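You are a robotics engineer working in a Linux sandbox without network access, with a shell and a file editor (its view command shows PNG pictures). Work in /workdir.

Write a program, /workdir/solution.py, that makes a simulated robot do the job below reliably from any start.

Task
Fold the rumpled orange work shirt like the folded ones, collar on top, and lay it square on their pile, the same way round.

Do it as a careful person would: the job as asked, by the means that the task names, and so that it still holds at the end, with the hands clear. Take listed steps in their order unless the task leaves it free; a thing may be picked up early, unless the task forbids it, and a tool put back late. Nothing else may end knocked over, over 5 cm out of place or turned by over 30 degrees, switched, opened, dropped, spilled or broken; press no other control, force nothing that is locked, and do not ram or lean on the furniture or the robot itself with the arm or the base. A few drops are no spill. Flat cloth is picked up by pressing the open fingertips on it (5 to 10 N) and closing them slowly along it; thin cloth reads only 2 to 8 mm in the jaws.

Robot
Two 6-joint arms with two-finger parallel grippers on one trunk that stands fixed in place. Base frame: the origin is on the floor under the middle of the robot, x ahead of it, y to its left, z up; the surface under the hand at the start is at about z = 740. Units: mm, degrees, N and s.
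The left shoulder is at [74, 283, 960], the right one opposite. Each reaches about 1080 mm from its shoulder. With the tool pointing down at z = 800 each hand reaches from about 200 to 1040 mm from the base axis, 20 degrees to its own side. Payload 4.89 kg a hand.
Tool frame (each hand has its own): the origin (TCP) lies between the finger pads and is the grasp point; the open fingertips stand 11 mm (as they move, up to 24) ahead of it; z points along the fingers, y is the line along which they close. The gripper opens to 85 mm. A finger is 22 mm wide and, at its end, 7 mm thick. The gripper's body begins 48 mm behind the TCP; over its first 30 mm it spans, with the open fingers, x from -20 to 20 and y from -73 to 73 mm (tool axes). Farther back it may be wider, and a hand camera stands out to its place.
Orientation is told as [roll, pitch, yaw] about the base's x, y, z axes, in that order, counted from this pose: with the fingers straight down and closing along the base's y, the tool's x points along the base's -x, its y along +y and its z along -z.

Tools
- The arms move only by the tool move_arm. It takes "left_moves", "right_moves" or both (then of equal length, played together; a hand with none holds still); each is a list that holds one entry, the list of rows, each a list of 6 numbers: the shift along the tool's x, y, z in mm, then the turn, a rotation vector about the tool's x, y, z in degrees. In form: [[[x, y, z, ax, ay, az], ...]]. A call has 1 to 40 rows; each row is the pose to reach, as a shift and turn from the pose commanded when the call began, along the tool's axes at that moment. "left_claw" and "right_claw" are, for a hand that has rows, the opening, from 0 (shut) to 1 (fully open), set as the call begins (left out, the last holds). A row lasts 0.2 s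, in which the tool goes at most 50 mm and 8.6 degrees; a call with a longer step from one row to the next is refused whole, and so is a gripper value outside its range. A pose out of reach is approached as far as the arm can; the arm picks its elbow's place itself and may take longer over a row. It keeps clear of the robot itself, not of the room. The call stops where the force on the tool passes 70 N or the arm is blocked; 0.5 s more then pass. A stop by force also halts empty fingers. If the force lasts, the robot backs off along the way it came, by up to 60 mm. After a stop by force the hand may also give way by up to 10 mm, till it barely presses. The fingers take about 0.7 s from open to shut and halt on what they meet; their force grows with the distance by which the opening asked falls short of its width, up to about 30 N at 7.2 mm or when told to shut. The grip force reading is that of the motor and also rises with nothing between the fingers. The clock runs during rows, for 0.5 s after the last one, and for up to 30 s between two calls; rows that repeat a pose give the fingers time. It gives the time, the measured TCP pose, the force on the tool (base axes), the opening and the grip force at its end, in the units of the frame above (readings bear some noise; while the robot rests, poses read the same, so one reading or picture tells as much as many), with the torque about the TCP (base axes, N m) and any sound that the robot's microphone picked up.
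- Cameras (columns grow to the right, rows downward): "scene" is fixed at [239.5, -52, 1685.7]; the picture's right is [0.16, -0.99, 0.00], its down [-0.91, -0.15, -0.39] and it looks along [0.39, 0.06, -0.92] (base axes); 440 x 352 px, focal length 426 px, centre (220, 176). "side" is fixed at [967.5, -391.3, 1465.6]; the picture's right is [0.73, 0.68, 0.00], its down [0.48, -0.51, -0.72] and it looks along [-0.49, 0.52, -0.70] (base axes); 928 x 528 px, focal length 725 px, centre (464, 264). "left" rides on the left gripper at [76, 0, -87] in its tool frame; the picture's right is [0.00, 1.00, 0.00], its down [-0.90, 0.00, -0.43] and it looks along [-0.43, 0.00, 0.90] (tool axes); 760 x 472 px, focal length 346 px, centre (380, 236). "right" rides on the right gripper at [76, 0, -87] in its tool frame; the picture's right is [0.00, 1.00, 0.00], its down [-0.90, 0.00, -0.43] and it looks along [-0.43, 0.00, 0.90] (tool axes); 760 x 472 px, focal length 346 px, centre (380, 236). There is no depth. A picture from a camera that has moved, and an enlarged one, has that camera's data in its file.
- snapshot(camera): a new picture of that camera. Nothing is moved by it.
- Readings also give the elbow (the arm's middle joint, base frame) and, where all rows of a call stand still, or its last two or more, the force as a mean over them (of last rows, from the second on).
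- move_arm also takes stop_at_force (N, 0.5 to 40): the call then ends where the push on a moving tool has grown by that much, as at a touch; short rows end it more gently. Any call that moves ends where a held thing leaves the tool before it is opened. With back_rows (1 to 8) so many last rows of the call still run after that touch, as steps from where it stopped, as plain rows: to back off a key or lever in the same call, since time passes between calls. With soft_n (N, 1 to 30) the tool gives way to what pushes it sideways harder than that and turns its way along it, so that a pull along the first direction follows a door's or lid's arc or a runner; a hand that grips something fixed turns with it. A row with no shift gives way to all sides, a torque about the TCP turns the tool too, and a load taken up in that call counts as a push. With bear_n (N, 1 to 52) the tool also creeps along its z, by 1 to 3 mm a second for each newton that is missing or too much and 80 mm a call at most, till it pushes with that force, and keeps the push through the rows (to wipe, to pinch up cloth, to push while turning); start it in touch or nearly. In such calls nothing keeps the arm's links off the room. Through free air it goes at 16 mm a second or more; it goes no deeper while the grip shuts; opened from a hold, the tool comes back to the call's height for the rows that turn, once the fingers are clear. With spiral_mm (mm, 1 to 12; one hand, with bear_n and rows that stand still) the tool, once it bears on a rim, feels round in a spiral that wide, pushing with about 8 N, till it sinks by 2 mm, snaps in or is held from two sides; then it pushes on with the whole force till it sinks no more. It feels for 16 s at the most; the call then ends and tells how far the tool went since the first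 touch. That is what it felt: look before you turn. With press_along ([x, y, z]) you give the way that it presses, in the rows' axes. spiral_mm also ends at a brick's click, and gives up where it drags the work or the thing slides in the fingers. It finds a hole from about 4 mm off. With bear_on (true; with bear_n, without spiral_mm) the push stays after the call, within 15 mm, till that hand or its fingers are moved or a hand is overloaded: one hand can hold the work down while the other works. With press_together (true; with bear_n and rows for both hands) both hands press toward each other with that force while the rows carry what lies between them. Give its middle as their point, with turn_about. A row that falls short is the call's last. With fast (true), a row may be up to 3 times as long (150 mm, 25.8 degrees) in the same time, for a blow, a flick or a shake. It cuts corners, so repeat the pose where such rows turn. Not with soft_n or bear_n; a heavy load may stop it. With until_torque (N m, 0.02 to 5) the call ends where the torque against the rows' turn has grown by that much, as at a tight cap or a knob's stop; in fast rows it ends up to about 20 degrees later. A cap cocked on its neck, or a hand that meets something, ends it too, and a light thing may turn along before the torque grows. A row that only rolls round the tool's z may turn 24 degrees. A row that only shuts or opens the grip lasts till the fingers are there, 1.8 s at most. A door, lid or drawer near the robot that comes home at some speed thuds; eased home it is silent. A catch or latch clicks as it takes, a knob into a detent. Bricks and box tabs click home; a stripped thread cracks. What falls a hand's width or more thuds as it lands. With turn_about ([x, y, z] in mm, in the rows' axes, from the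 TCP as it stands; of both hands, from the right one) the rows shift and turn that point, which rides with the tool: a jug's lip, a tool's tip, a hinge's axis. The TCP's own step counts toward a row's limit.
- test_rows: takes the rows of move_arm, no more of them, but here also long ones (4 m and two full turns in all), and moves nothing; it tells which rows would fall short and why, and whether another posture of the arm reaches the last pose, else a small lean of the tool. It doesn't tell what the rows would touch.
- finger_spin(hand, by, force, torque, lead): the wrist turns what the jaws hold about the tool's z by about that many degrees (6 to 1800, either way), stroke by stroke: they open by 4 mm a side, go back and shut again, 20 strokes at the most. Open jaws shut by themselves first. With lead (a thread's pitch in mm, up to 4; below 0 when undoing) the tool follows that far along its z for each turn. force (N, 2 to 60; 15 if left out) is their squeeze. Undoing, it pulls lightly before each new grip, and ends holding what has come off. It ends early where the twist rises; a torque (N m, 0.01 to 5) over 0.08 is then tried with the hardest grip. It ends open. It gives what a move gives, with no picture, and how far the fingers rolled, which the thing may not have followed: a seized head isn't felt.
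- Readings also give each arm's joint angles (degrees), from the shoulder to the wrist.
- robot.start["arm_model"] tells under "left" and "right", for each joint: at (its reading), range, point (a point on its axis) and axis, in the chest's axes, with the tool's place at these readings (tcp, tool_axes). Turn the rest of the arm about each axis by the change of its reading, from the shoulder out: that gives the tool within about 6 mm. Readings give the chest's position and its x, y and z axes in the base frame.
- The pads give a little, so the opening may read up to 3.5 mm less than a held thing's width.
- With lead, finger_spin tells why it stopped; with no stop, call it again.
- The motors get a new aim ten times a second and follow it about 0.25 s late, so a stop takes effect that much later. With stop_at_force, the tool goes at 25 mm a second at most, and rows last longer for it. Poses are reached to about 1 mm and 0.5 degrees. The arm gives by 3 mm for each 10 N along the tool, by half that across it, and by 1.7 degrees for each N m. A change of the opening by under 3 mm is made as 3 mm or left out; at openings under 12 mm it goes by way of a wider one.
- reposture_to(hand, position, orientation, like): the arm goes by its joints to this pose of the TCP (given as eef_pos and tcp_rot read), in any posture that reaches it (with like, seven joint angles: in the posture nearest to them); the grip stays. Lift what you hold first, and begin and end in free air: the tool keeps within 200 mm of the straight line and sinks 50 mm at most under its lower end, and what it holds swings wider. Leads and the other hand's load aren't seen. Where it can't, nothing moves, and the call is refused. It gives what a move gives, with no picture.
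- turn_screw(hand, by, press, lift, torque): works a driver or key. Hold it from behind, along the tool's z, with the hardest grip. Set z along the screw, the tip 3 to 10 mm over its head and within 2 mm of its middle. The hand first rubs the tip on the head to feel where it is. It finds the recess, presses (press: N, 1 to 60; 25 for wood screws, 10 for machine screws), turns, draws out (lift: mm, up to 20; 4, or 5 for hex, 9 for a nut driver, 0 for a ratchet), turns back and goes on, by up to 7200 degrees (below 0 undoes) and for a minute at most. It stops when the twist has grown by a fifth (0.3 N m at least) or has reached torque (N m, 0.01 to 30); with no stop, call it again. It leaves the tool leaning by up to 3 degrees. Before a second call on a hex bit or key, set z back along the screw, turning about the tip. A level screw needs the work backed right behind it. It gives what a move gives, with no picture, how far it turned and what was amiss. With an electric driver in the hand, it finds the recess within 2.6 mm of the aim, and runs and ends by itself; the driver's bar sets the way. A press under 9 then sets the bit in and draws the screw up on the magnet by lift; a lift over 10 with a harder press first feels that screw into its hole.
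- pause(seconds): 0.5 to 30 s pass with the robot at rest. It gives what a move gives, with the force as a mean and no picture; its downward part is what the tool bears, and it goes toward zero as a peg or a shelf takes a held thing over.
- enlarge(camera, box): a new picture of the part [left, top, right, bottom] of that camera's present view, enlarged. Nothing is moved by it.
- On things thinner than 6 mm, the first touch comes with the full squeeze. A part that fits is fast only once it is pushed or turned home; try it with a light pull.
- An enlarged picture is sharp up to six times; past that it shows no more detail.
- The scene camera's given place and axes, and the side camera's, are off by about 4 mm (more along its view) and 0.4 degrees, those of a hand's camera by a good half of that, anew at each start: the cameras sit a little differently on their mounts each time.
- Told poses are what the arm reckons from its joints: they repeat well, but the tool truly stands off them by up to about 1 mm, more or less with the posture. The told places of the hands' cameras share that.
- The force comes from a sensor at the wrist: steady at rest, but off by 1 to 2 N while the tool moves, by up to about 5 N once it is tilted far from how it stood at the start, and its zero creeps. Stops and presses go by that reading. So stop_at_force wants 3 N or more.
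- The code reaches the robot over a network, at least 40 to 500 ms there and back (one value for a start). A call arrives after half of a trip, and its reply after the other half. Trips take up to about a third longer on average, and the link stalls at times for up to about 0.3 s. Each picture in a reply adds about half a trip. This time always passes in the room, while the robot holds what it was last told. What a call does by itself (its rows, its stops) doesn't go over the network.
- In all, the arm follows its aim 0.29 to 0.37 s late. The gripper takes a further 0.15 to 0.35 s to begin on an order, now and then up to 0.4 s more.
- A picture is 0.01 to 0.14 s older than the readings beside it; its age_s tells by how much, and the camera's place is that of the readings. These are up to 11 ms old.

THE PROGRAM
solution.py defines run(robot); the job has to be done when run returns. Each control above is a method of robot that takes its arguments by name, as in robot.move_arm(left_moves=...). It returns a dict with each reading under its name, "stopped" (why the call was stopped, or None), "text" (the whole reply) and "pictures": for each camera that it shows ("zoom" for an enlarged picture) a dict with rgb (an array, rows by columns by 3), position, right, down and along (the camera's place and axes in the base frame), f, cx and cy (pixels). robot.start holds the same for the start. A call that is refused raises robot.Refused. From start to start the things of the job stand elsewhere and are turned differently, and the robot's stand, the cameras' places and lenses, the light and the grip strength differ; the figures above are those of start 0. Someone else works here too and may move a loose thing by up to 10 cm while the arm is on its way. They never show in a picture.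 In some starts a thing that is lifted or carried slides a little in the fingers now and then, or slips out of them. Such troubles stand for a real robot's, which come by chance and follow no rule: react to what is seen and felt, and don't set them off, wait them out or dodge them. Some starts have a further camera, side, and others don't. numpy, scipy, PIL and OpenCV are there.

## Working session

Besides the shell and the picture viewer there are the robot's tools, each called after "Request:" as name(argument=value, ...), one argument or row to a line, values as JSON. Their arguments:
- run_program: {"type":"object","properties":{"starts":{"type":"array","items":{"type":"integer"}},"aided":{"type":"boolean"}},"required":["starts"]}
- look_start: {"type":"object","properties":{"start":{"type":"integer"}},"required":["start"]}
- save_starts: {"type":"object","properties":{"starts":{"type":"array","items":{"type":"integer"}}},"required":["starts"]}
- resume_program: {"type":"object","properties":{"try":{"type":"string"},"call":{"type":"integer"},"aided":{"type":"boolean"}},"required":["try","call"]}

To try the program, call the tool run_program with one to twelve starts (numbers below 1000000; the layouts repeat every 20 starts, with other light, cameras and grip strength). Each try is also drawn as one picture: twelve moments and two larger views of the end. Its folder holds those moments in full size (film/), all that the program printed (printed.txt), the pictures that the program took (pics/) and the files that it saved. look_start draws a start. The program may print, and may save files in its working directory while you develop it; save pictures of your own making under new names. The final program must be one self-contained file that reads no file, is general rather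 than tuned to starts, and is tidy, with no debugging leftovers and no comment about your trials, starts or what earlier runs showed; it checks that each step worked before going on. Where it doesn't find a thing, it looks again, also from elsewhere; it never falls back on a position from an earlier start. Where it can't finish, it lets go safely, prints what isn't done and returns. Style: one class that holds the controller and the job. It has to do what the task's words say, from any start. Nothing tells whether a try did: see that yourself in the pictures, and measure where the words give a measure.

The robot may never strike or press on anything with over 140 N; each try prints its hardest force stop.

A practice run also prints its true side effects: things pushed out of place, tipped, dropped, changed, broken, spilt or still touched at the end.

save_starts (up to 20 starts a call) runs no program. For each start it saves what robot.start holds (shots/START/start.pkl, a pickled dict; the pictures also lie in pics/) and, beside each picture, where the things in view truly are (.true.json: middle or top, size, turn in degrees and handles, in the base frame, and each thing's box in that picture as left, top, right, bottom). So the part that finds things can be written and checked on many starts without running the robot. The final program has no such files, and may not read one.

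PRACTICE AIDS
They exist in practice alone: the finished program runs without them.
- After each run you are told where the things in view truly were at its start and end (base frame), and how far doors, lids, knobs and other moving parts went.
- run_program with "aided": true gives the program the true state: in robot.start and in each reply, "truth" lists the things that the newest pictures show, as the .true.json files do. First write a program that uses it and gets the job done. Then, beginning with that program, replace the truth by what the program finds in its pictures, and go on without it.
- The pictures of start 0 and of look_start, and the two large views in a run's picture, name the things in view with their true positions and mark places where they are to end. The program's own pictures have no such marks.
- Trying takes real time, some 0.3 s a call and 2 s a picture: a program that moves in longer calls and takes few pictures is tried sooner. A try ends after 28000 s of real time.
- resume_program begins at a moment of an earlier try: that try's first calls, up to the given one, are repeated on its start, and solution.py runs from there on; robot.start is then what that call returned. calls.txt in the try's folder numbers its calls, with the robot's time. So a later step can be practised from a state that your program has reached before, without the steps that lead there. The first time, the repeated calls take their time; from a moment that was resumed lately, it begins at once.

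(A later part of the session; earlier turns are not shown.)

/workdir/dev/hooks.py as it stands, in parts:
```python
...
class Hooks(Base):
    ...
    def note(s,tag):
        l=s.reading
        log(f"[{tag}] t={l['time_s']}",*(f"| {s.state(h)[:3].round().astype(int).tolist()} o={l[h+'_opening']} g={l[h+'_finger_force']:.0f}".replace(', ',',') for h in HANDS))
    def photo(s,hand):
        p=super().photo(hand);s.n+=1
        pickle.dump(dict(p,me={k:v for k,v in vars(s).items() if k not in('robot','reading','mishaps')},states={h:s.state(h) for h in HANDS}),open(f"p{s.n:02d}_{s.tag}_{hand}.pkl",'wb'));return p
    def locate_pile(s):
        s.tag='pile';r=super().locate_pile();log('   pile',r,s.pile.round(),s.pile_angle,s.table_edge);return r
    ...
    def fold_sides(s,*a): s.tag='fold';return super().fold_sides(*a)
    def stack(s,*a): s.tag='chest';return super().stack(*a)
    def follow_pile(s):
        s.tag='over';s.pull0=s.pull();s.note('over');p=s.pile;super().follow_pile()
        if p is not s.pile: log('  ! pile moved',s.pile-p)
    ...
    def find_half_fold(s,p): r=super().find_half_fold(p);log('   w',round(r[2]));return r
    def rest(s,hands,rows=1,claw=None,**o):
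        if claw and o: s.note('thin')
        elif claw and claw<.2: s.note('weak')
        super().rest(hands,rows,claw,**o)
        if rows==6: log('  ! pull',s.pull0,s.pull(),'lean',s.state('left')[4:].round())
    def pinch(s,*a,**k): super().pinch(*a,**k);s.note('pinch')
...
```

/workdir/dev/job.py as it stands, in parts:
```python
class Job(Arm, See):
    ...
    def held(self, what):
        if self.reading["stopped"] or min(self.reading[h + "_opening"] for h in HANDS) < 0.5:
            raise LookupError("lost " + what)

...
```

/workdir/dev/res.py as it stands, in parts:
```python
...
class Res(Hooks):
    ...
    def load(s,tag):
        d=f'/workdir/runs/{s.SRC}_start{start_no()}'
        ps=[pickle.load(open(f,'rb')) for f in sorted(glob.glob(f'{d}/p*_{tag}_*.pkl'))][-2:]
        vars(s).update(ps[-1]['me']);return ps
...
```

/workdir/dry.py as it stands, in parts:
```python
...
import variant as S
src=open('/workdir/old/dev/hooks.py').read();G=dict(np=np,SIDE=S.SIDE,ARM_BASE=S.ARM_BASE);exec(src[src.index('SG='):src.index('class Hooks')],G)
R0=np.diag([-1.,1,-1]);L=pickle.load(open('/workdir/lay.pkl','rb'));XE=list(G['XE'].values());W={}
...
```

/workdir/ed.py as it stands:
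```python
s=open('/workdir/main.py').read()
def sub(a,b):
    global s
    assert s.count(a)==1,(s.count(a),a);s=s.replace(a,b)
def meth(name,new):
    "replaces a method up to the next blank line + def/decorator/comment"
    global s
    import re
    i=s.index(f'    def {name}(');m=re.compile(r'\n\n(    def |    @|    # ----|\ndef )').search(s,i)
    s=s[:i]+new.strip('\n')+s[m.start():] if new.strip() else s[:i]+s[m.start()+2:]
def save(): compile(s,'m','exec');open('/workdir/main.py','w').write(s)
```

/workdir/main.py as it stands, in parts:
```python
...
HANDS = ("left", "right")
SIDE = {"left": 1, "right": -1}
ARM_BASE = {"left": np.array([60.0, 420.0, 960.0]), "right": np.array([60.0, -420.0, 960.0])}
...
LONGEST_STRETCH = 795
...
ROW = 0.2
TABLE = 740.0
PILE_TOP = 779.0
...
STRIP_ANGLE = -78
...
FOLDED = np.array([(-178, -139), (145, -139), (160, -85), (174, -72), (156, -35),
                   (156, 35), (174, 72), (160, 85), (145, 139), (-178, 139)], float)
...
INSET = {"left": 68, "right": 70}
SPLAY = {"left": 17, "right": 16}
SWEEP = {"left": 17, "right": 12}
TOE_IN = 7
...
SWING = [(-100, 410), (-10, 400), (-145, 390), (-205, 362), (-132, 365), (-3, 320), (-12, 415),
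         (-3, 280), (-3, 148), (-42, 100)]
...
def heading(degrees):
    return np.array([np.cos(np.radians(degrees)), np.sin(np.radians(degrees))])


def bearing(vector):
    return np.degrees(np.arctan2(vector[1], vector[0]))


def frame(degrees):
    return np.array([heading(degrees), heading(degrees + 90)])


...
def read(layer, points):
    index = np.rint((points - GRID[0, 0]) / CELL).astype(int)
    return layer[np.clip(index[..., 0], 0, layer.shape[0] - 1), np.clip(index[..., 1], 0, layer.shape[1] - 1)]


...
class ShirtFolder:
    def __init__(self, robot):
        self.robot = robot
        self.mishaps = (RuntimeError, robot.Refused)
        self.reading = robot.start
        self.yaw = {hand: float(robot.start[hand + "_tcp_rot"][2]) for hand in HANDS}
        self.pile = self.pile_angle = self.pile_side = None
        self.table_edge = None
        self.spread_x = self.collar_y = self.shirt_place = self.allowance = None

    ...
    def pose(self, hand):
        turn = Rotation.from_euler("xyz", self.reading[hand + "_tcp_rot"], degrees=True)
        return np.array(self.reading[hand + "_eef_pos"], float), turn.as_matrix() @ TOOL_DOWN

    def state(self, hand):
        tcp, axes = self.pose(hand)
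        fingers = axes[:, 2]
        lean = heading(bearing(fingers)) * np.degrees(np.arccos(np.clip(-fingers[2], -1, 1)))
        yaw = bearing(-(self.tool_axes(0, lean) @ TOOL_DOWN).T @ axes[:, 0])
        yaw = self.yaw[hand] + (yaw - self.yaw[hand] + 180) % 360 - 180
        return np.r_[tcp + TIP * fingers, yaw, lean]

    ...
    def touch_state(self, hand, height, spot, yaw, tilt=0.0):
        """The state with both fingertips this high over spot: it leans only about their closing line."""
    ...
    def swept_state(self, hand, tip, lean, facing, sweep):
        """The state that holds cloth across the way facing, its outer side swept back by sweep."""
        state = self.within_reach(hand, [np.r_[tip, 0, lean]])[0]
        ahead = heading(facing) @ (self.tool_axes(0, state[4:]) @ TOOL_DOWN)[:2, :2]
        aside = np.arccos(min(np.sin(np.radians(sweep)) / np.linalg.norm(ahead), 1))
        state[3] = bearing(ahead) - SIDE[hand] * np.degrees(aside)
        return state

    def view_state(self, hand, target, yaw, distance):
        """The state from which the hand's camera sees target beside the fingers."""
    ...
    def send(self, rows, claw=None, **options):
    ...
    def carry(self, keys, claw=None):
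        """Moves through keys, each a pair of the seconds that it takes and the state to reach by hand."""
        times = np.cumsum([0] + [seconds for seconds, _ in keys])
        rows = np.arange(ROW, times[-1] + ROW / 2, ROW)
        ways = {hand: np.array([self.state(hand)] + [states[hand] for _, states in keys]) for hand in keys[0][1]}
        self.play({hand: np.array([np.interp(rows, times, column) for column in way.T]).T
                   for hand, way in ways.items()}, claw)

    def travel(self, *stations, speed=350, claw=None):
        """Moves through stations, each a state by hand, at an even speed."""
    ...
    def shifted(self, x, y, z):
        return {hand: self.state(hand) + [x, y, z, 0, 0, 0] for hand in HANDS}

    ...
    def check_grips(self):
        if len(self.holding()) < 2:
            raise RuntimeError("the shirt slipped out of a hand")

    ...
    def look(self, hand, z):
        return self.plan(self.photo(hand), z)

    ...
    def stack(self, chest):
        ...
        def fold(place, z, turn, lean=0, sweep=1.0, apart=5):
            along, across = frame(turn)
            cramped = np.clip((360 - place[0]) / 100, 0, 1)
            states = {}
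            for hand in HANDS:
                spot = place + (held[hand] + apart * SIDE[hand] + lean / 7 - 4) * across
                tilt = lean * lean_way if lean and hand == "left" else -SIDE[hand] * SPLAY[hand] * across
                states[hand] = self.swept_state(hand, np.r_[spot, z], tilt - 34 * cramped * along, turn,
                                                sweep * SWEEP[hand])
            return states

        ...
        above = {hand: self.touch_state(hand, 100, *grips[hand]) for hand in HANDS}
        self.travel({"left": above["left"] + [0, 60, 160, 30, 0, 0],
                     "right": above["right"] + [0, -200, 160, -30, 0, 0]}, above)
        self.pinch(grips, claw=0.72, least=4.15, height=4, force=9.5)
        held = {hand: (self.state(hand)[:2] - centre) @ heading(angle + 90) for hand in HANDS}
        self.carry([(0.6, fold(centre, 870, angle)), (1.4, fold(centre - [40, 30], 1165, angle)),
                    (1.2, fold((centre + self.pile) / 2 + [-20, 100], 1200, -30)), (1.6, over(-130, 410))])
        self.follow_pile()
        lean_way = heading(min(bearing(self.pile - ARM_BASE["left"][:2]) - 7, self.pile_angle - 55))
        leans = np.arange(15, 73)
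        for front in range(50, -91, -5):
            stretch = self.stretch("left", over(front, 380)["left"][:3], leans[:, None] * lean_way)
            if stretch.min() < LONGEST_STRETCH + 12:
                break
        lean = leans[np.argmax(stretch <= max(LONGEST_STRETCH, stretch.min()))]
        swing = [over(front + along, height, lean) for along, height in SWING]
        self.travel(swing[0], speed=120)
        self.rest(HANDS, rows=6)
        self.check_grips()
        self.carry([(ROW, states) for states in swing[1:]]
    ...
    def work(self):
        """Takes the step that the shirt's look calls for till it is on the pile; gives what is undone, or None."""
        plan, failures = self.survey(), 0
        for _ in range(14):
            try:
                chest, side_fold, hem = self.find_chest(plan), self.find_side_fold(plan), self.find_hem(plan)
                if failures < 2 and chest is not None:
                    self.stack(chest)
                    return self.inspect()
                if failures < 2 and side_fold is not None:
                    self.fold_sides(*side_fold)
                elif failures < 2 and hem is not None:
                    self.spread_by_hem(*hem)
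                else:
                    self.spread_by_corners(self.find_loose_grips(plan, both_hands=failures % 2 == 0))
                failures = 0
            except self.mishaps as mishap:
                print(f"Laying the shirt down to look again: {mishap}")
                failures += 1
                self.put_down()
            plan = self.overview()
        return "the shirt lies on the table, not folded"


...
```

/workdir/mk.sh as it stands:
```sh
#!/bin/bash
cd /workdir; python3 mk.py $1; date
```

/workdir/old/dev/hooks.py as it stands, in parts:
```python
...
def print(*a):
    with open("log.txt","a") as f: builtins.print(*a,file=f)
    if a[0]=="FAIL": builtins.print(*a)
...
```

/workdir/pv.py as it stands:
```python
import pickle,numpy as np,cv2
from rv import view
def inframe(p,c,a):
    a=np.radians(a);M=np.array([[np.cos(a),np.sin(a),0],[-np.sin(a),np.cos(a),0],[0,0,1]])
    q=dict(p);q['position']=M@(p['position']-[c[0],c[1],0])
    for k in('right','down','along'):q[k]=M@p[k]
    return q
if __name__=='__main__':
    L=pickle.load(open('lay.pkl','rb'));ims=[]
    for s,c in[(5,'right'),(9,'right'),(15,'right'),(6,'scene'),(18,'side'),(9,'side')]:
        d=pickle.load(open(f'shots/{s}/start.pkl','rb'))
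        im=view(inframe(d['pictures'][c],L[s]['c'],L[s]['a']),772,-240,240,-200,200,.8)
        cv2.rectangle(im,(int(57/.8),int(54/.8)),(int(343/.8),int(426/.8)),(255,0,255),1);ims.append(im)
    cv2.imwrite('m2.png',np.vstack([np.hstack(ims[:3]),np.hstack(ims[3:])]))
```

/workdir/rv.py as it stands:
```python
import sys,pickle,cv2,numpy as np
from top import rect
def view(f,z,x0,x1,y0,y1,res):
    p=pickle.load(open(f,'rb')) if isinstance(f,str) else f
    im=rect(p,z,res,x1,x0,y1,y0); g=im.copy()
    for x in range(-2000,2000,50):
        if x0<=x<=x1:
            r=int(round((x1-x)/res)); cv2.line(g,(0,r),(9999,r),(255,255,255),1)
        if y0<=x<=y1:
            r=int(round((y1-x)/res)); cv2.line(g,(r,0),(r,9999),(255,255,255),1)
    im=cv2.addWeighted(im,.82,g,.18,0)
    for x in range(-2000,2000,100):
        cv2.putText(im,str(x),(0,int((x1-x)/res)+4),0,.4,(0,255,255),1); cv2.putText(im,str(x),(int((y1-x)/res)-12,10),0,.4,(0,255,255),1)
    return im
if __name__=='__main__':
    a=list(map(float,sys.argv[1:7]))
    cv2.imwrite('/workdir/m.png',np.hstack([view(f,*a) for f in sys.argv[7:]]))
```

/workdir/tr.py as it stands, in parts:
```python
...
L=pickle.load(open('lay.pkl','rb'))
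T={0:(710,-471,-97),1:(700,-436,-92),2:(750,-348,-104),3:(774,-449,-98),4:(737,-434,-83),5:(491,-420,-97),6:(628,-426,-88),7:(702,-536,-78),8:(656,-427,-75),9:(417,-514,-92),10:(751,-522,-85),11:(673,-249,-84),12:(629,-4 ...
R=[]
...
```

View /workdir/m.png

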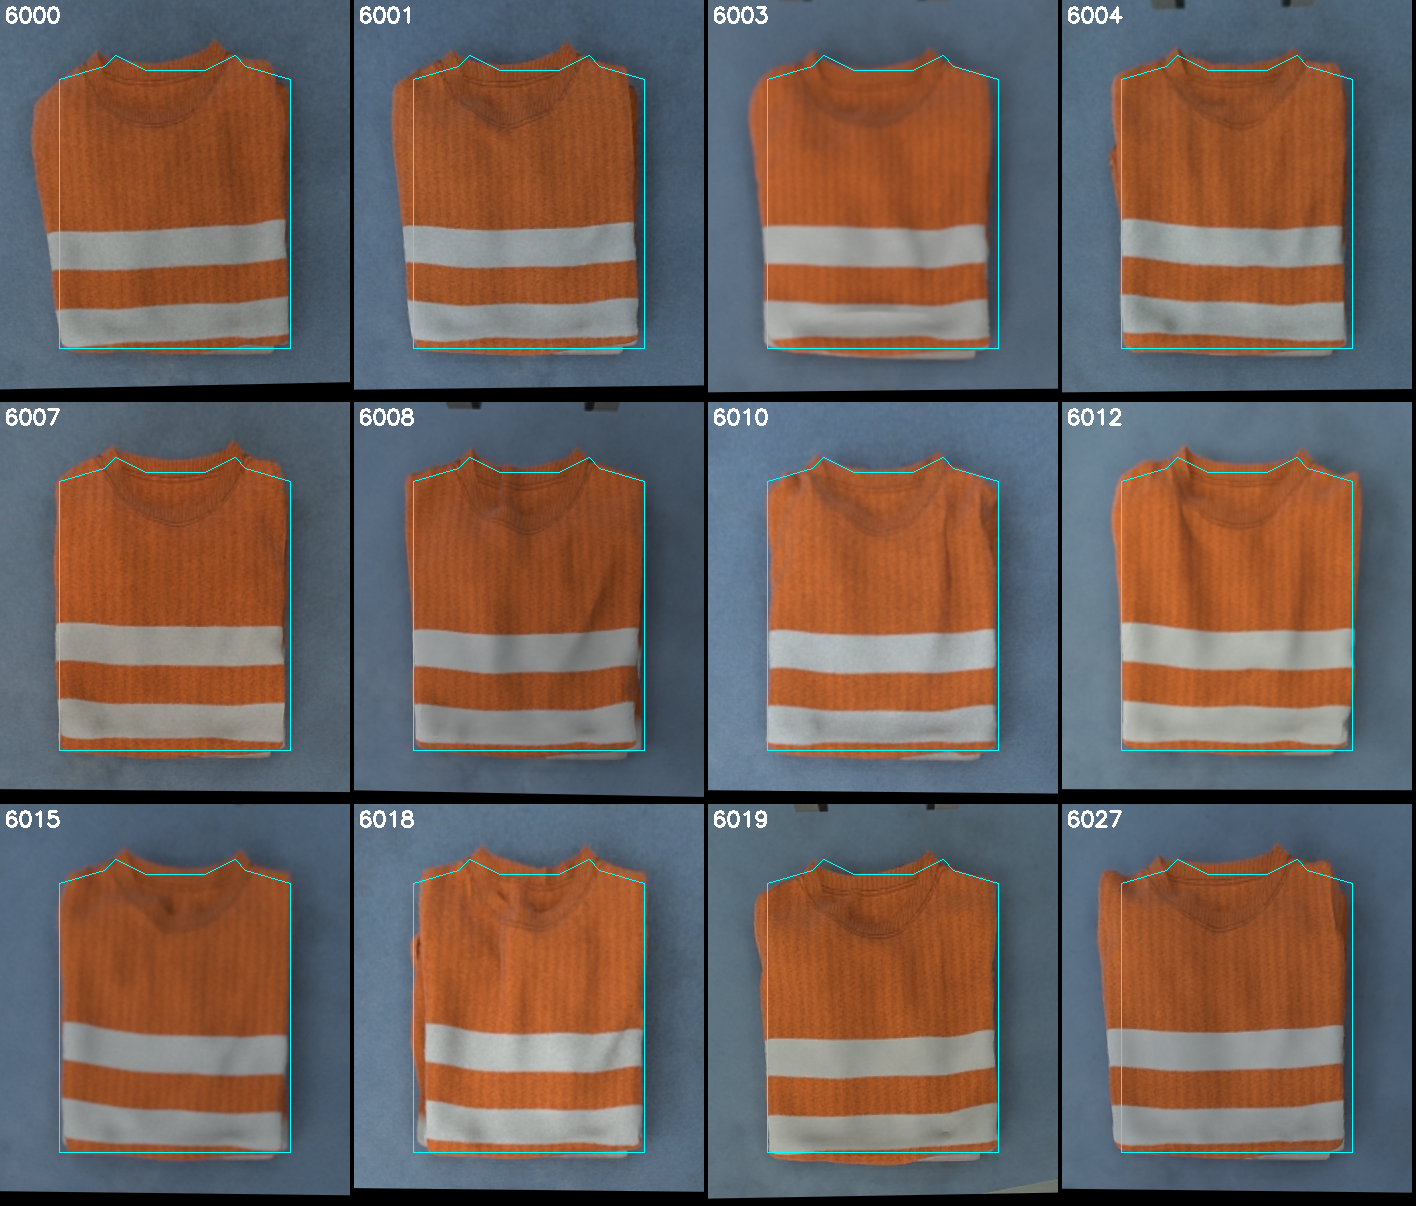

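```bash
cd /workdir && cp main.py old/main040.py && sed -i 's/18:(565,-294,-80)}/18:(565,-294,-80),19:(693,-502,-101)}/' tr.py && cat >> truth.txt <<'E'
040 6000 699 -455 881 -466 6001 689 -426 870 -421 6003 758 -439 940 -463 6004 721 -428 906 -409 6007 684 -533 872 -496 6010 731 -521 915 -499 6019 677 -494 860 -518 6015 608 -495 792 -492 6008 642 -425 815 -368 6018 552 -296 731 -276 6027 690 -524 870 -478 6012 617 -481 791 -439
E
python3 tr.py 040; python3 t13.py 040 | cut -c1-45,66-
```

```text
lean 17   6018 L18 mid  -13   0 top  167 -11 turn -3.6
lean 47   6008 L 8 mid  -13   6 top  169  16 turn  3.2
lean 53   6012 L12 mid  -12   2 top  167  -5 turn -2.4
lean 62   6001 L 1 mid  -11  10 top  169  21 turn  3.6
lean 64   6015 L15 mid  -14   4 top  170  -9 turn -4.1
lean 72   6027 L 7 mid   -9  14 top  176  22 turn  2.3
lean 72   6019 L19 mid  -17   5 top  167  16 turn  3.5
lean 72   6003 L 3 mid  -17   8 top  166   9 turn  0.5
lean 72   6007 L 7 mid  -17   7 top  175   4 turn -0.9
lean 72   6000 L 0 mid  -13  15 top  169  26 turn  3.5
lean 72   6010 L10 mid  -20   3 top  165   9 turn  1.8
lean 72   6004 L 4 mid  -15   8 top  171   4 turn -1.1
3 [-11.8 -14.8] 2.8
4 [0.3 7.9] 3.5
5 [166.6 169.8] 3.0
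6 [-7.8 11.4] 10.0
7 [-2.6  1.1] 2.5
  6000 L 0 pile err   -2   -2  1.0 | a -77.3 span- -9| stripe -77 -32 mid   12 skew  2.2 collar  20 lean [ 35. -63.]
  6001 L 1 pile err   -4    4  0.5 | a -77.7 span- -8| stripe -75 -31 mid    9 skew  0.8 collar  20 lean [ 30. -54.]
  6003 L 3 pile err   -6    4  0.5 | a -77.2 span- -9| stripe -74 -28 mid    4 skew -1.2 collar   8 lean [ 33. -64.]
  6004 L 4 pile err   -4    1  0.0 | a -76.8 span- -7| stripe -74 -29 mid    4 skew -1.7 collar   2 lean [ 37. -62.]
  6007 L 7 pile err   -3    1 -0.5 | a -76.5 span- -6| stripe -72 -27 mid    4 skew -0.1 collar   2 lean [ 33. -64.]
  6008 L 8 pile err   -5   -2 -1.0 | a -77.5 span- -8| stripe -78 -32 mid    5 skew  1.6 collar  12 lean [ 22. -42.]
  6010 L10 pile err   -5   -2 -0.5 | a -77.0 span--11| stripe -79 -34 mid    3 skew  0.7 collar  10 lean [ 35. -63.]
  6012 L12 pile err   -2   -1 -0.5 | a -77.7 span--10| stripe -78 -33 mid   -0 skew -0.7 collar  -4 lean [ 23. -48.]
  6015 L15 pile err   -5   -2 -0.5 | a -78.1 span- -9| stripe -77 -32 mid    3 skew -2.4 collar  -6 lean [ 26. -58.]
  6018 L18 pile err   -3   -4 -0.5 | a -77.8 span- -8| stripe -76 -31 mid    4 skew -0.6 collar   0 lean [  8. -15.]
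  6019 L19 pile err   -6    1  1.0 | a -77.6 span- -7| stripe -79 -35 mid    5 skew  0.6 collar  12 lean [ 30. -65.]
  6027 L 7 pile err   -3    1 -0.5 | a -78.1 span--12| stripe -75 -29 mid   13 skew  2.0 collar  22 lean [ 32. -64.]
```

```bash
cd /workdir && python3 - <<'E'
from ed import *
meth('stack','''
    def half_fold_at(self, place, z, turn, lean=0, sweep=1.0, apart=5):
        """The states that hold the middle of the half fold at place, with the left hand leaning by lean to reach."""
        along, across = frame(turn)
        lean_way = heading(min(bearing(self.pile - ARM_BASE["left"][:2]) - 7, self.pile_angle - 55))
        cramped = np.clip((360 - place[0]) / 100, 0, 1)
        states = {}
        for hand in HANDS:
            spot = place + (self.held[hand] + apart * SIDE[hand]) * across
            tilt = lean * lean_way if lean and hand == "left" else -SIDE[hand] * SPLAY[hand] * across
            states[hand] = self.swept_state(hand, np.r_[spot, z], tilt - 34 * cramped * along, turn,
                                            sweep * SWEEP[hand])
        return states

    def over_pile(self, along, height, *posture, aside=0):
        place = self.pile + np.array([along, aside - 3]) @ frame(self.pile_angle)
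        return self.half_fold_at(place, PILE_TOP + height, self.pile_angle + 1, *posture)

    def lift_half_fold(self, chest):
        """Lifts the strip at its half fold and carries it over the pile."""
        self.travel({"left": self.shifted(0, 80, 0)["left"],
                     "right": self.view_state("right", chest, STRIP_ANGLE, 520)})
        centre, angle, width = self.find_half_fold(self.look("right", TABLE + 10))
        if not self.locate_pile():
            raise RuntimeError("the pile was not found again")
        spots = {hand: centre + SIDE[hand] * (width / 2 - INSET[hand]) * heading(angle + 90) for hand in HANDS}
        lowest_yaw = bearing(spots["left"] - ARM_BASE["left"][:2]) - 156
        grips = {hand: (spots[hand], max(angle - (90 + TOE_IN) * SIDE[hand], lowest_yaw), SPLAY[hand])
                 for hand in HANDS}
        above = {hand: self.touch_state(hand, 100, *grips[hand]) for hand in HANDS}
        self.travel({"left": above["left"] + [0, 60, 160, 30, 0, 0],
                     "right": above["right"] + [0, -200, 160, -30, 0, 0]}, above)
        self.pinch(grips, claw=0.72, least=4.15, height=4, force=9.5)
        self.held = {hand: (self.state(hand)[:2] - centre) @ heading(angle + 90) for hand in HANDS}
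        self.carry([(0.6, self.half_fold_at(centre, 870, angle)),
                    (1.4, self.half_fold_at(centre - [40, 30], 1165, angle)),
                    (1.2, self.half_fold_at((centre + self.pile) / 2 + [-20, 100], 1200, -30)),
                    (1.6, self.over_pile(-130, 410))])

    def swing_reach(self):
        """How far along the pile the swing can go, and the left hand's lean for it."""
        leans, states = np.arange(15, 73), None
        for front in range(50, -91, -5):
            states = [self.over_pile(front, 380, lean)["left"] for lean in leans]
        return front

    def stack(self):
        """Swings both hanging halves out over the pile, lays the fold down and lets go."""
        lean_way = heading(min(bearing(self.pile - ARM_BASE["left"][:2]) - 7, self.pile_angle - 55))
        leans = np.arange(15, 73)
        for front in range(50, -91, -5):
            stretch = self.stretch("left", self.over_pile(front, 380)["left"][:3], leans[:, None] * lean_way)
            if stretch.min() < LONGEST_STRETCH + 12:
                break
        lean = leans[np.argmax(stretch <= max(LONGEST_STRETCH, stretch.min()))]
        for attempt in range(1):
            swing = [self.over_pile(front + along, height, lean) for along, height in SWING]
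            self.travel(swing[0], speed=150)
            self.rest(HANDS, rows=6)
            self.check_grips()
            self.carry([(ROW, states) for states in swing[1:] + [self.over_pile(front - 82, 62, 0.9 * lean, 0.8)]])
            self.overhang()
        self.carry([(0.8, self.over_pile(-153, 28, lean / 2, 0))])
        self.rest(HANDS, claw=0.25)
        # Hands that part before they are clear would hook the fold over their fingertips.
        self.travel(self.over_pile(-161, 58, lean / 2, 0, 1), self.over_pile(-170, 100, lean / 2, 0, 1), speed=120)
        self.travel({"left": [480, 50, 1000, -70, 0, 0], "right": self.state("right") + [100, -20, 150, -30, 0, 0]},
                    {"left": [520, 250, 1000, -45, 0, 0],
                     "right": self.view_state("right", self.pile, self.pile_angle, 560)})

    def overhang(self):
        return 0
''')
meth('swing_reach','')
sub('''        lean_way = heading(min(bearing(self.pile - ARM_BASE["left"][:2]) - 7, self.pile_angle - 55))
        cramped''','        cramped')
sub('''        lean_way = heading(min(bearing(self.pile - ARM_BASE["left"][:2]) - 7, self.pile_angle - 55))
        leans''','        leans')
sub("lean * lean_way if","lean * self.lean_way() if");sub("leans[:, None] * lean_way","leans[:, None] * self.lean_way()")
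sub('''    def half_fold_at(''','''    def lean_way(self):
        """The way that the left hand leans over the pile: mostly along the fold, so as not to tip it."""
        return heading(min(bearing(self.pile - ARM_BASE["left"][:2]) - 7, self.pile_angle - 55))

    def half_fold_at(''')
sub("""                    self.stack(chest)
""","""                    self.lift_half_fold(chest)
                    self.follow_pile()
                    self.stack()
""")
sub("        self.table_edge = None\n","        self.table_edge = self.held = None\n")
save()
s=open('dev/hooks.py').read()
s=s.replace("def stack(s,*a): s.tag='chest';return super().stack(*a)","def lift_half_fold(s,*a): s.tag='chest';return super().lift_half_fold(*a)")
open('dev/hooks.py','w').write(s)
E
cat > dev/g11.py <<'E'
#SUB for attempt in range(1): ==> for attempt in range(3):
#HOOKS
class X(Hooks):
    def put_down(s): raise RuntimeError('stop')
    def overhang(s):
        s.tag='land';[s.photo(h) for h in HANDS];s.note('land')
        r=s.robot.snapshot(camera='scene');cv2.imwrite(f'scene{s.n}.png',r['pictures']['scene']['rgb'][...,::-1]);pickle.dump(r.get('truth'),open(f'truth{s.n}.pkl','wb'))
ShirtFolder=X
E
./mk.sh g11; C=1 python3 dry.py "range(20)"
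```

```text
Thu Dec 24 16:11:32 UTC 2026
lift_half_fold:700 {'clear': ((40, 'w2', 'tool'), 19, 9)}
stack:718 {'clear': ((40, 'w2', 'upper'), 7, 2), 'D': (-811, 7, 5)}
```

Request:
run_program(
  starts=[6000,6001,6027,6015,6018,999903,268,311],
  aided=true,
)

```text
start 6000: the program ran to its end; ended at 170 s after 84 calls; force stops 0; side effects: none; picture: runs/041_start6000/film.png
truly, at the start (base frame, mm): orange work shirt middle [629.0, 27.0, 759.0], its own corners (two of the hem, then the upper outer ends) [[885.0, 308.0, 742.0], [886.0, -183.0, 742.0], [582.0, -128.0, 741.0], [421.0, 181.0, 741.0]], the middle of its top edge [500.0, -132.0, 747.0], 52% lying open; folded work shirt middle [710.0, -471.0, 769.0], turned -97.0 degrees; folded work shirt middle [715.0, -471.0, 749.0], turned -99.0 degrees
truly, at the end (base frame, mm): orange work shirt middle [697.0, -471.0, 795.0], its own corners (two of the hem, then the upper outer ends) [[841.0, -417.0, 795.0], [815.0, -594.0, 788.0], [794.0, -493.0, 790.0], [823.0, -419.0, 807.0]], the middle of its top edge [875.0, -496.0, 781.0], 29% lying open
The shirt lies folded on the pile.

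start 6001: the program ran to its end; ended at 147 s after 77 calls; force stops 0; side effects: none; picture: runs/041_start6001/film.png
truly, at the start (base frame, mm): orange work shirt middle [612.0, 82.0, 759.0], its own corners (two of the hem, then the upper outer ends) [[912.0, 316.0, 742.0], [831.0, -168.0, 742.0], [540.0, -63.0, 741.0], [433.0, 269.0, 741.0]], the middle of its top edge [459.0, -54.0, 747.0], 52% lying open; folded work shirt middle [700.0, -436.0, 769.0], turned -92.0 degrees; folded work shirt middle [705.0, -435.0, 749.0], turned -94.0 degrees
truly, at the end (base frame, mm): orange work shirt middle [687.0, -435.0, 792.0], its own corners (two of the hem, then the upper outer ends) [[826.0, -362.0, 789.0], [820.0, -532.0, 788.0], [781.0, -491.0, 791.0], [801.0, -437.0, 785.0]], the middle of its top edge [870.0, -440.0, 784.0], 29% lying open
The shirt lies folded on the pile.

start 6027: the program ran to its end; ended at 125 s after 75 calls; force stops 0; side effects: none; picture: runs/041_start6027/film.png
truly, at the start (base frame, mm): orange work shirt middle [607.0, -21.0, 759.0], its own corners (two of the hem, then the upper outer ends) [[895.0, 227.0, 742.0], [837.0, -260.0, 742.0], [542.0, -169.0, 741.0], [419.0, 157.0, 741.0]], the middle of its top edge [460.0, -164.0, 747.0], 52% lying open; folded work shirt middle [702.0, -536.0, 769.0], turned -78.0 degrees; folded work shirt middle [704.0, -526.0, 749.0], turned -81.0 degrees
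truly, at the end (base frame, mm): orange work shirt middle [691.0, -541.0, 794.0], its own corners (two of the hem, then the upper outer ends) [[807.0, -424.0, 791.0], [842.0, -593.0, 785.0], [805.0, -579.0, 787.0], [792.0, -500.0, 799.0]], the middle of its top edge [870.0, -494.0, 781.0], 30% lying open
The shirt lies folded on the pile.

start 6015: the program ran to its end; ended at 140 s after 79 calls; force stops 0; side effects: none; picture: runs/041_start6015/film.png
truly, at the start (base frame, mm): orange work shirt middle [562.0, -14.0, 759.0], its own corners (two of the hem, then the upper outer ends) [[880.0, 195.0, 742.0], [760.0, -281.0, 742.0], [479.0, -154.0, 741.0], [398.0, 186.0, 741.0]], the middle of its top edge [398.0, -138.0, 747.0], 52% lying open; folded work shirt middle [622.0, -498.0, 769.0], turned -85.0 degrees; folded work shirt middle [626.0, -490.0, 749.0], turned -88.0 degrees
truly, at the end (base frame, mm): orange work shirt middle [611.0, -500.0, 792.0], its own corners (two of the hem, then the upper outer ends) [[742.0, -389.0, 784.0], [742.0, -587.0, 791.0], [709.0, -561.0, 793.0], [718.0, -449.0, 785.0]], the middle of its top edge [797.0, -490.0, 781.0], 29% lying open
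The shirt lies folded on the pile.

start 6018: the program ran to its end; ended at 139 s after 78 calls; force stops 0; side effects: none; picture: runs/041_start6018/film.png
truly, at the start (base frame, mm): orange work shirt middle [466.0, 215.0, 759.0], its own corners (two of the hem, then the upper outer ends) [[762.0, 454.0, 742.0], [689.0, -31.0, 742.0], [397.0, 69.0, 741.0], [284.0, 399.0, 741.0]], the middle of its top edge [315.0, 77.0, 747.0], 52% lying open; folded work shirt middle [565.0, -294.0, 769.0], turned -80.0 degrees; folded work shirt middle [567.0, -281.0, 749.0], turned -83.0 degrees
truly, at the end (base frame, mm): orange work shirt middle [554.0, -296.0, 792.0], its own corners (two of the hem, then the upper outer ends) [[666.0, -176.0, 790.0], [704.0, -345.0, 786.0], [661.0, -320.0, 784.0], [645.0, -221.0, 785.0]], the middle of its top edge [739.0, -271.0, 781.0], 29% lying open
The shirt lies folded on the pile.

start 999903: the program ran to its end; ended at 145 s after 79 calls; force stops 0; side effects: none; picture: runs/041_start999903/film.png
truly, at the start (base frame, mm): orange work shirt middle [665.0, 62.0, 759.0], its own corners (two of the hem, then the upper outer ends) [[965.0, 296.0, 742.0], [884.0, -188.0, 742.0], [593.0, -83.0, 741.0], [486.0, 249.0, 741.0]], the middle of its top edge [512.0, -74.0, 747.0], 52% lying open; folded work shirt middle [774.0, -449.0, 769.0], turned -98.0 degrees; folded work shirt middle [778.0, -448.0, 749.0], turned -101.0 degrees
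truly, at the end (base frame, mm): orange work shirt middle [754.0, -461.0, 796.0], its own corners (two of the hem, then the upper outer ends) [[897.0, -429.0, 789.0], [851.0, -564.0, 799.0], [845.0, -481.0, 787.0], [858.0, -488.0, 790.0]], the middle of its top edge [928.0, -496.0, 787.0], 27% lying open
The shirt lies folded on the pile.

start 268: the program ran to its end; ended at 141 s after 77 calls; force stops 0; side effects: none; picture: runs/041_start268/film.png
truly, at the start (base frame, mm): orange work shirt middle [592.0, 70.0, 759.0], its own corners (two of the hem, then the upper outer ends) [[910.0, 278.0, 742.0], [790.0, -198.0, 742.0], [509.0, -69.0, 741.0], [429.0, 270.0, 741.0]], the middle of its top edge [428.0, -53.0, 746.0], 52% lying open; folded work shirt middle [656.0, -427.0, 769.0], turned -75.0 degrees; folded work shirt middle [657.0, -420.0, 749.0], turned -78.0 degrees
truly, at the end (base frame, mm): orange work shirt middle [642.0, -427.0, 791.0], its own corners (two of the hem, then the upper outer ends) [[758.0, -333.0, 784.0], [795.0, -474.0, 787.0], [740.0, -417.0, 784.0], [747.0, -383.0, 788.0]], the middle of its top edge [820.0, -378.0, 781.0], 29% lying open
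The shirt lies folded on the pile.

start 311: the program ran to its end; ended at 169 s after 76 calls; force stops 0; side effects: none; picture: runs/041_start311/film.png
truly, at the start (base frame, mm): orange work shirt middle [621.0, 242.0, 759.0], its own corners (two of the hem, then the upper outer ends) [[916.0, 482.0, 742.0], [845.0, -3.0, 742.0], [553.0, 95.0, 741.0], [438.0, 424.0, 741.0]], the middle of its top edge [471.0, 102.0, 747.0], 52% lying open; folded work shirt middle [673.0, -249.0, 769.0], turned -84.0 degrees; folded work shirt middle [676.0, -240.0, 749.0], turned -87.0 degrees
truly, at the end (base frame, mm): orange work shirt middle [659.0, -254.0, 790.0], its own corners (two of the hem, then the upper outer ends) [[798.0, -161.0, 785.0], [803.0, -323.0, 795.0], [761.0, -316.0, 792.0], [761.0, -210.0, 784.0]], the middle of its top edge [837.0, -255.0, 781.0], 29% lying open
The shirt lies folded on the pile.
```

```bash
cd /workdir && rm m.png; python3 ms.py; python3 all.py - end 4 330; python3 - <<'E'
import pickle,glob
f=sorted(glob.glob('runs/041_*/truth*.pkl'));print(len(f));print(str(pickle.load(open(f[0],'rb')))[:700])
E
```

```text
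 268 len 675 w  257  254  256  261  262 collar   4 | L  137  143  150  155  152 R  130  133  132  134  134 | max 156 135 far 187
 311 len 659 w  262  260  262  254  264 collar   2 | L  129  136  142  147  143 R  138  146  152  159  163 | max 149 165 far 184
6000 len 666 w  256  261  273  269  275 collar  12 | L  134  136  135  135  135 R  142  147  151  157  157 | max 137 159 far 185
6001 len 681 w  273  263  264  261  269 collar  -8 | L  138  145  154  157  161 R  130  129  129  129  128 | max 161 130 far 182
6015 len 679 w  267  266  265  263  267 collar  -2 | L  130  136  139  145  144 R  137  141  142  145  144 | max 146 145 far 186
6018 len 655 w  254  255  255  256  262 collar   2 | L  129  134  137  138  138 R  135  141  145  150  150 | max 140 152 far 188
6027 len 662 w  260  268  272  270  274 collar   4 | L  138  138  141  145  145 R  138  139  143  144  143 | max 146 146 far 185
999903 len 669 w  263  267  275  271  277 collar   2 | L  129  125  128  129  128 R  146  155  157  162  165 | max 130 166 far 179
24
[{'name': 'orange work shirt', 'centre': [749.0, -404.0, 795.0], 'corners': [[650.0, -569.0, 839.0], [946.0, -492.0, 750.0], [876.0, -227.0, 750.0], [570.0, -324.0, 830.0]], 'top_z': 861.0, 'own_corners': [[841.0, -302.0, 755.0], [882.0, -455.0, 747.0], [848.0, -401.0, 775.0], [857.0, -401.0, 779.0]], 'lies_open': 0.26, 'neck': [916.0, -360.0, 742.0]}, {'name': 'folded work shirt', 'centre': [656.0, -427.0, 769.0], 'size': [286.0, 372.0, 20.0], 'yaw': -75.0, 'tilt': 0, 'foot_top_z': [760.0, 779.0]}, {'name': 'folded work shirt', 'centre': [657.0, -420.0, 749.0], 'size': [286.0, 372.0, 20.0], 'yaw': -78.0, 'tilt': 0, 'foot_top_z': [736.0, 762.0]}]
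```

View /workdir/m.png

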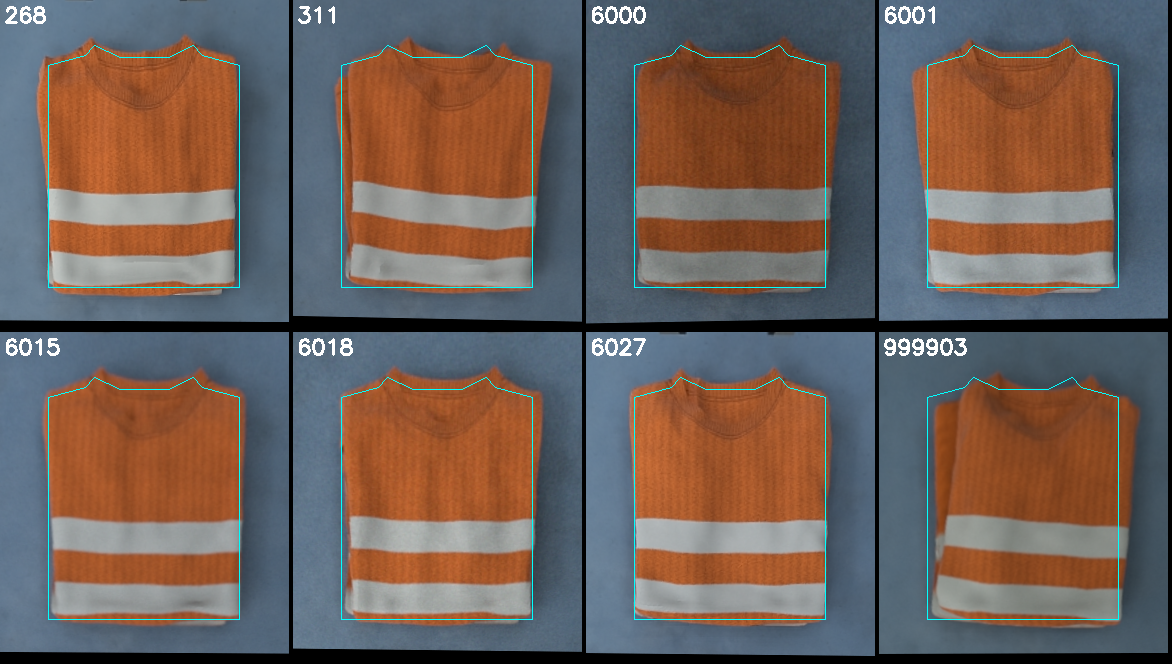

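```bash
cd /workdir && cat > t14.py <<'E'
import pickle,glob,numpy as np,main as S,cv2,sys
ims=[]
for d in sorted(glob.glob(f'runs/{sys.argv[1]}_*')):
    o=d.split('start')[1].rjust(6)
    ps=sorted(glob.glob(d+'/*land*pkl'));me=pickle.load(open(ps[0],'rb'))['me']
    for f in sorted(glob.glob(d+'/truth*.pkl')):
        t=pickle.load(open(f,'rb'));p=[q for q in t[1:] if q['centre'][2]>760]
        c,a=(np.array(p[0]['centre'][:2]),p[0]['yaw']+90) if p else (me['pile'],me['pile_angle'])
        m,k=(np.array([t[0]['centre'],t[0]['neck']])[:,:2]-c)@S.frame(a).T
        o+=' | mid %3.0f neck %3.0f %3.0f z%3.0f'%(m[1],*k,t[0]['neck'][2])
    print(o)
    X,Y=np.meshgrid(np.arange(300,-200,-2.),np.arange(220,-220,-2.),indexing='ij');P=np.dstack([me['pile']+np.dstack([X,Y])@S.frame(me['pile_angle']),X*0+790])
    for f in ps[:2]:
        p=pickle.load(open(f,'rb'));r=P-p['position'];dd=np.maximum(r@p['along'],1);a,b=r@p['right']/dd,r@p['down']/dd
        im=cv2.remap(p['rgb'],(p['cx']+p['f']*a).astype('f4'),(p['cy']+p['f']*b).astype('f4'),1)
        cv2.polylines(im,[np.c_[(220-S.FOLDED[:,1])/2,(300-S.FOLDED[:,0])/2].astype('i4')],1,(0,255,255));cv2.putText(im,o[:6],(2,14),0,.45,(255,255,255),1);ims.append(im)
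cv2.imwrite('m.png',np.vstack([np.hstack(ims[:8]),np.hstack(ims[8:16])])[...,::-1])
E
python3 t14.py 041
```

```text
   268 | mid  -2 neck 268  -3 z742 | mid   2 neck 264  -1 z743 | mid   0 neck 266  -4 z743
   311 | mid  -7 neck 253 -28 z742 | mid  -5 neck 258 -22 z742 | mid  -6 neck 257 -25 z742
  6000 | mid  -4 neck 232   3 z742 | mid  -3 neck 234  -1 z742 | mid  -5 neck 234  -5 z742
  6001 | mid   2 neck 268  16 z745 | mid   4 neck 266   4 z752 | mid   2 neck 269   5 z748
  6015 | mid  -2 neck 272  -4 z742 | mid  -4 neck 272  -9 z742 | mid  -4 neck 274 -10 z742
  6018 | mid   0 neck 264   0 z742 | mid  -0 neck 267  -5 z742 | mid  -2 neck 268 -10 z742
  6027 | mid  -5 neck 196   7 z760 | mid  -4 neck 192   5 z755 | mid  -5 neck 193   2 z754
999903 | mid -12 neck 195 -13 z752 | mid -17 neck 194 -23 z752 | mid -18 neck 197 -27 z751
```

View /workdir/m.png

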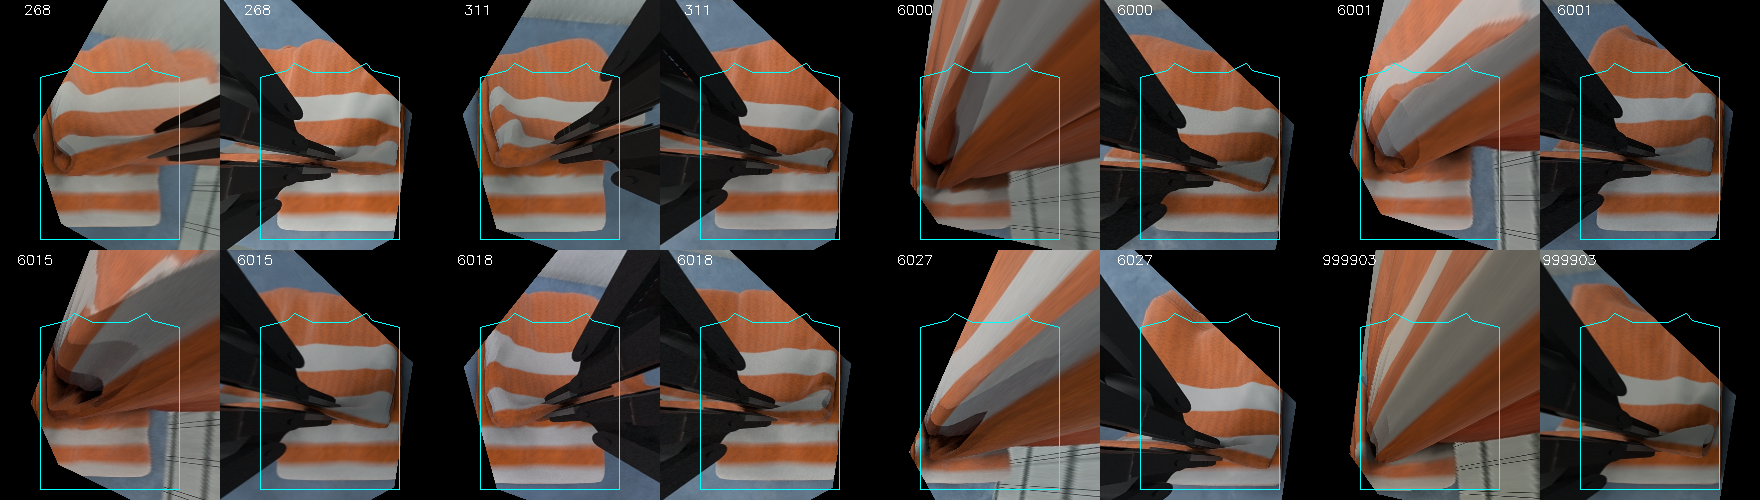

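```bash
cd /workdir && python3 - <<'E'
import pickle,glob,numpy as np,main as S,cv2,os
L=pickle.load(open('lay.pkl','rb'));out={}
for f in sorted(glob.glob('shots/*/start.pkl')):
    n=int(f.split('/')[1]);s=pickle.load(open(f,'rb'));k=n%20
    P=np.c_[L[k]['c'][:2]+np.array([[120,170],[120,-170]])@S.frame(L[k]['a']),[790,790]]
    p=s['pictures']['scene'];r=P-p['position'];d=r@p['along'];u,v=p['cx']+p['f']*(r@p['right'])/d,p['cy']+p['f']*(r@p['down'])/d
    H,W=p['rgb'].shape[:2];m=min(u.min(),v.min(),(W-u).min(),(H-v).min())*d.mean()/p['f']
    out.setdefault(k,[np.round(p['position']).astype(int).tolist(),round(d.mean()/p['f'],1)]).append(int(m))
for k in sorted(out): print(k,out[k])
ims=[cv2.resize(cv2.imread(sorted(glob.glob(d+'/scene*.png'))[0]),(400,270)) for d in sorted(glob.glob('runs/041_*'))]
cv2.imwrite('m.png',np.vstack([np.hstack(ims[:4]),np.hstack(ims[4:])]))
E
```

```text
0 [[240, -52, 1686], np.float64(2.4), -168, -407, -133, -99]
1 [[344, -137, 1644], np.float64(1.8), -266, -31, -100, -200]
2 [[399, 93, 1703], np.float64(2.4), -126, -302, -180, -125]
3 [[304, -66, 1629], np.float64(2.1), -248, -7, -377, -37]
4 [[469, 45, 1632], np.float64(1.9), -224, -435, -304, -255]
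5 [[289, -30, 1661], np.float64(2.4), -65, -53, -78, -149]
6 [[324, -94, 1691], np.float64(1.9), -218, -2, -228, 14]
7 [[142, -21, 1996], np.float64(2.9), 91, -60, -295, -35]
8 [[376, 68, 1730], np.float64(2.6), -69, -259, -39, -101]
9 [[199, 96, 1629], np.float64(2.2), -76, 34, -180, -119]
10 [[373, -28, 1742], np.float64(2.8), -58, -127, -32, -241]
11 [[569, 160, 1667], np.float64(1.6), -476, -47, -123, -116]
12 [[262, -25, 1669], np.float64(2.0), -188, -268, 0, -91]
13 [[495, -8, 1701], np.float64(1.7), -461, -82, -212, -137]
14 [[441, 167, 1724], np.float64(2.4), -129, -240, -116, -526]
15 [[282, -8, 1696], np.float64(2.4), -75, -81, -142, -122]
16 [[595, 45, 1703], np.float64(2.1), -22, -123, 6, -246]
17 [[337, 92, 1641], np.float64(2.1), -133, -153, -350, -227]
18 [[136, 117, 1659], np.float64(2.1), -161, -16, -109, 94]
19 [[352, -33, 1659], np.float64(2.3), -187, -6, -171, -202]
```

View /workdir/m.png

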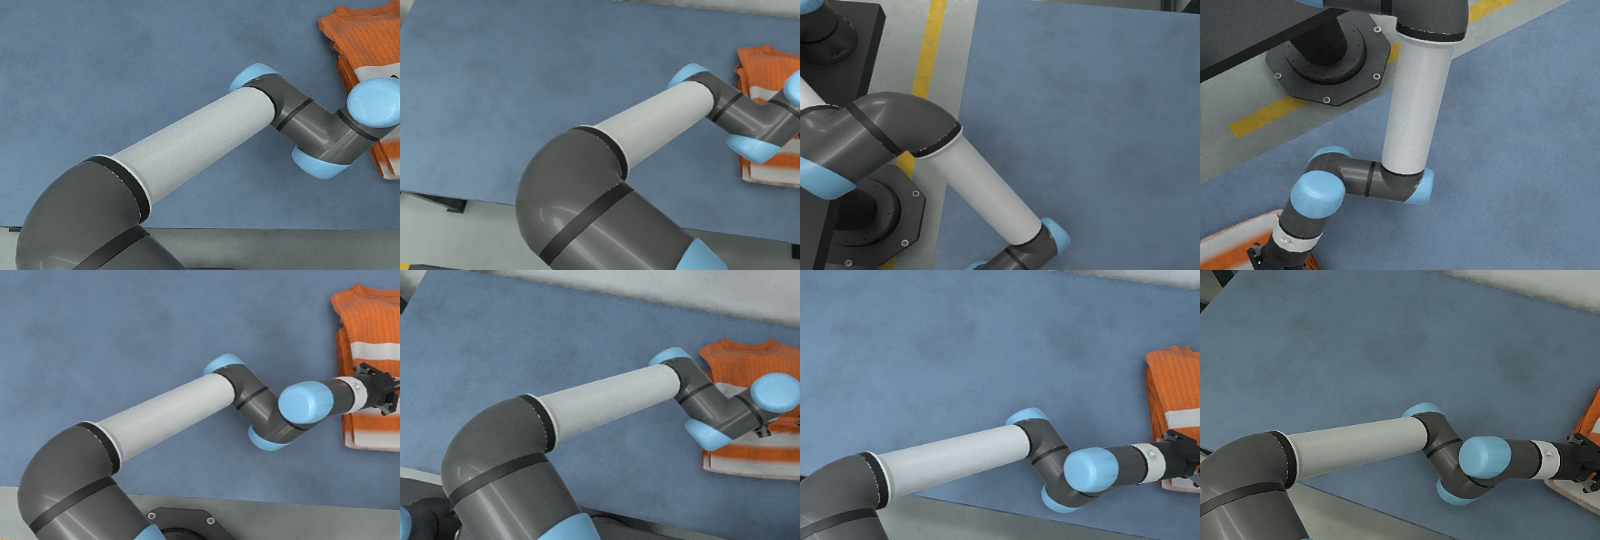

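```bash
cd /workdir && tail -2 runs/041_start999903/calls.txt; cat > dev/r2.py <<'E'
def run(robot):
    import pickle,glob,os
    s=ShirtFolder(robot);ims=[]
    s.pile,s.pile_angle,s.table_edge=np.array(PILE[:2]),PILE[2],300
    def top():
        s.travel({"right": s.view_state("right", s.pile, s.pile_angle, 560)})
        r=robot.snapshot(camera='right');p=r['pictures']['right'];t=r['truth']
        f=lambda v:((np.array(v)[...,:2]-t[1]['centre'][:2])@frame(t[1]['yaw']+90).T).round().astype(int).tolist()
        print('mid',f(t[0]['centre']),'neck',f(t[0]['neck']),'own',f(t[0]['own_corners']),'rect',f(t[0]['corners']),t[0]['top_z'],t[1]['centre'])
        X,Y=np.meshgrid(np.arange(230,-230,-1.2),np.arange(210,-210,-1.2),indexing='ij');P=np.dstack([s.pile+np.dstack([X,Y])@frame(s.pile_angle),X*0+795])
        r=P-p['position'];dd=np.maximum(r@p['along'],1);a,b=r@p['right']/dd,r@p['down']/dd
        im=cv2.remap(p['rgb'],(p['cx']+p['f']*a-.5).astype('f4'),(p['cy']+p['f']*b-.5).astype('f4'),1)
        cv2.polylines(im,[np.c_[(210-FOLDED[:,1])/1.2,(230-FOLDED[:,0])/1.2].astype('i4')],1,(0,255,255));ims.append(im)
    def tug(along,across,d,force):
        spot=s.pile+np.array([along,across])@frame(s.pile_angle)
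        st=lambda h:{'right':s.touch_state('right',h,spot,s.pile_angle+90)}
        s.travel(st(130),st(75),claw=.8)
        s.rest(['right'],bear_n=force);print('z',s.state('right')[2],s.reading['right_wrist_force'])
        way=s.pose('right')[1].T@np.r_[d*heading(s.pile_angle+90),0]
        s.send({'right':[np.r_[way*k/5,0,0,0].tolist() for k in(1,2,3,4,5,5)]},bear_n=force);print('z',s.state('right')[2],s.reading['right_wrist_force'])
        s.travel({'right':s.shifted(0,0,70)['right']},speed=120)
    top()
    for a in TUGS: tug(*a);top()
    cv2.imwrite('look.png',np.hstack(ims)[...,::-1])
E
cat > rs.sh <<'E'
#!/bin/bash
# rs.sh try devfile "python line"
cd /workdir; python3 - <<F
import pickle,glob
m=pickle.load(open(glob.glob('runs/$1/*end_right.pkl')[0],'rb'))['me']
open('solution.py','w').write(open('main.py').read()+open('dev/$2.py').read()+f"\nPILE={[*map(float,m['pile']),m['pile_angle']]}\n$3\n")
F
E
chmod +x rs.sh; ./rs.sh 041_start999903 r2 "TUGS=[(70,85,22,4),(-100,100,8,4)]"
```

```text
78 144.5 s move_arm
79 144.6 s snapshot
```

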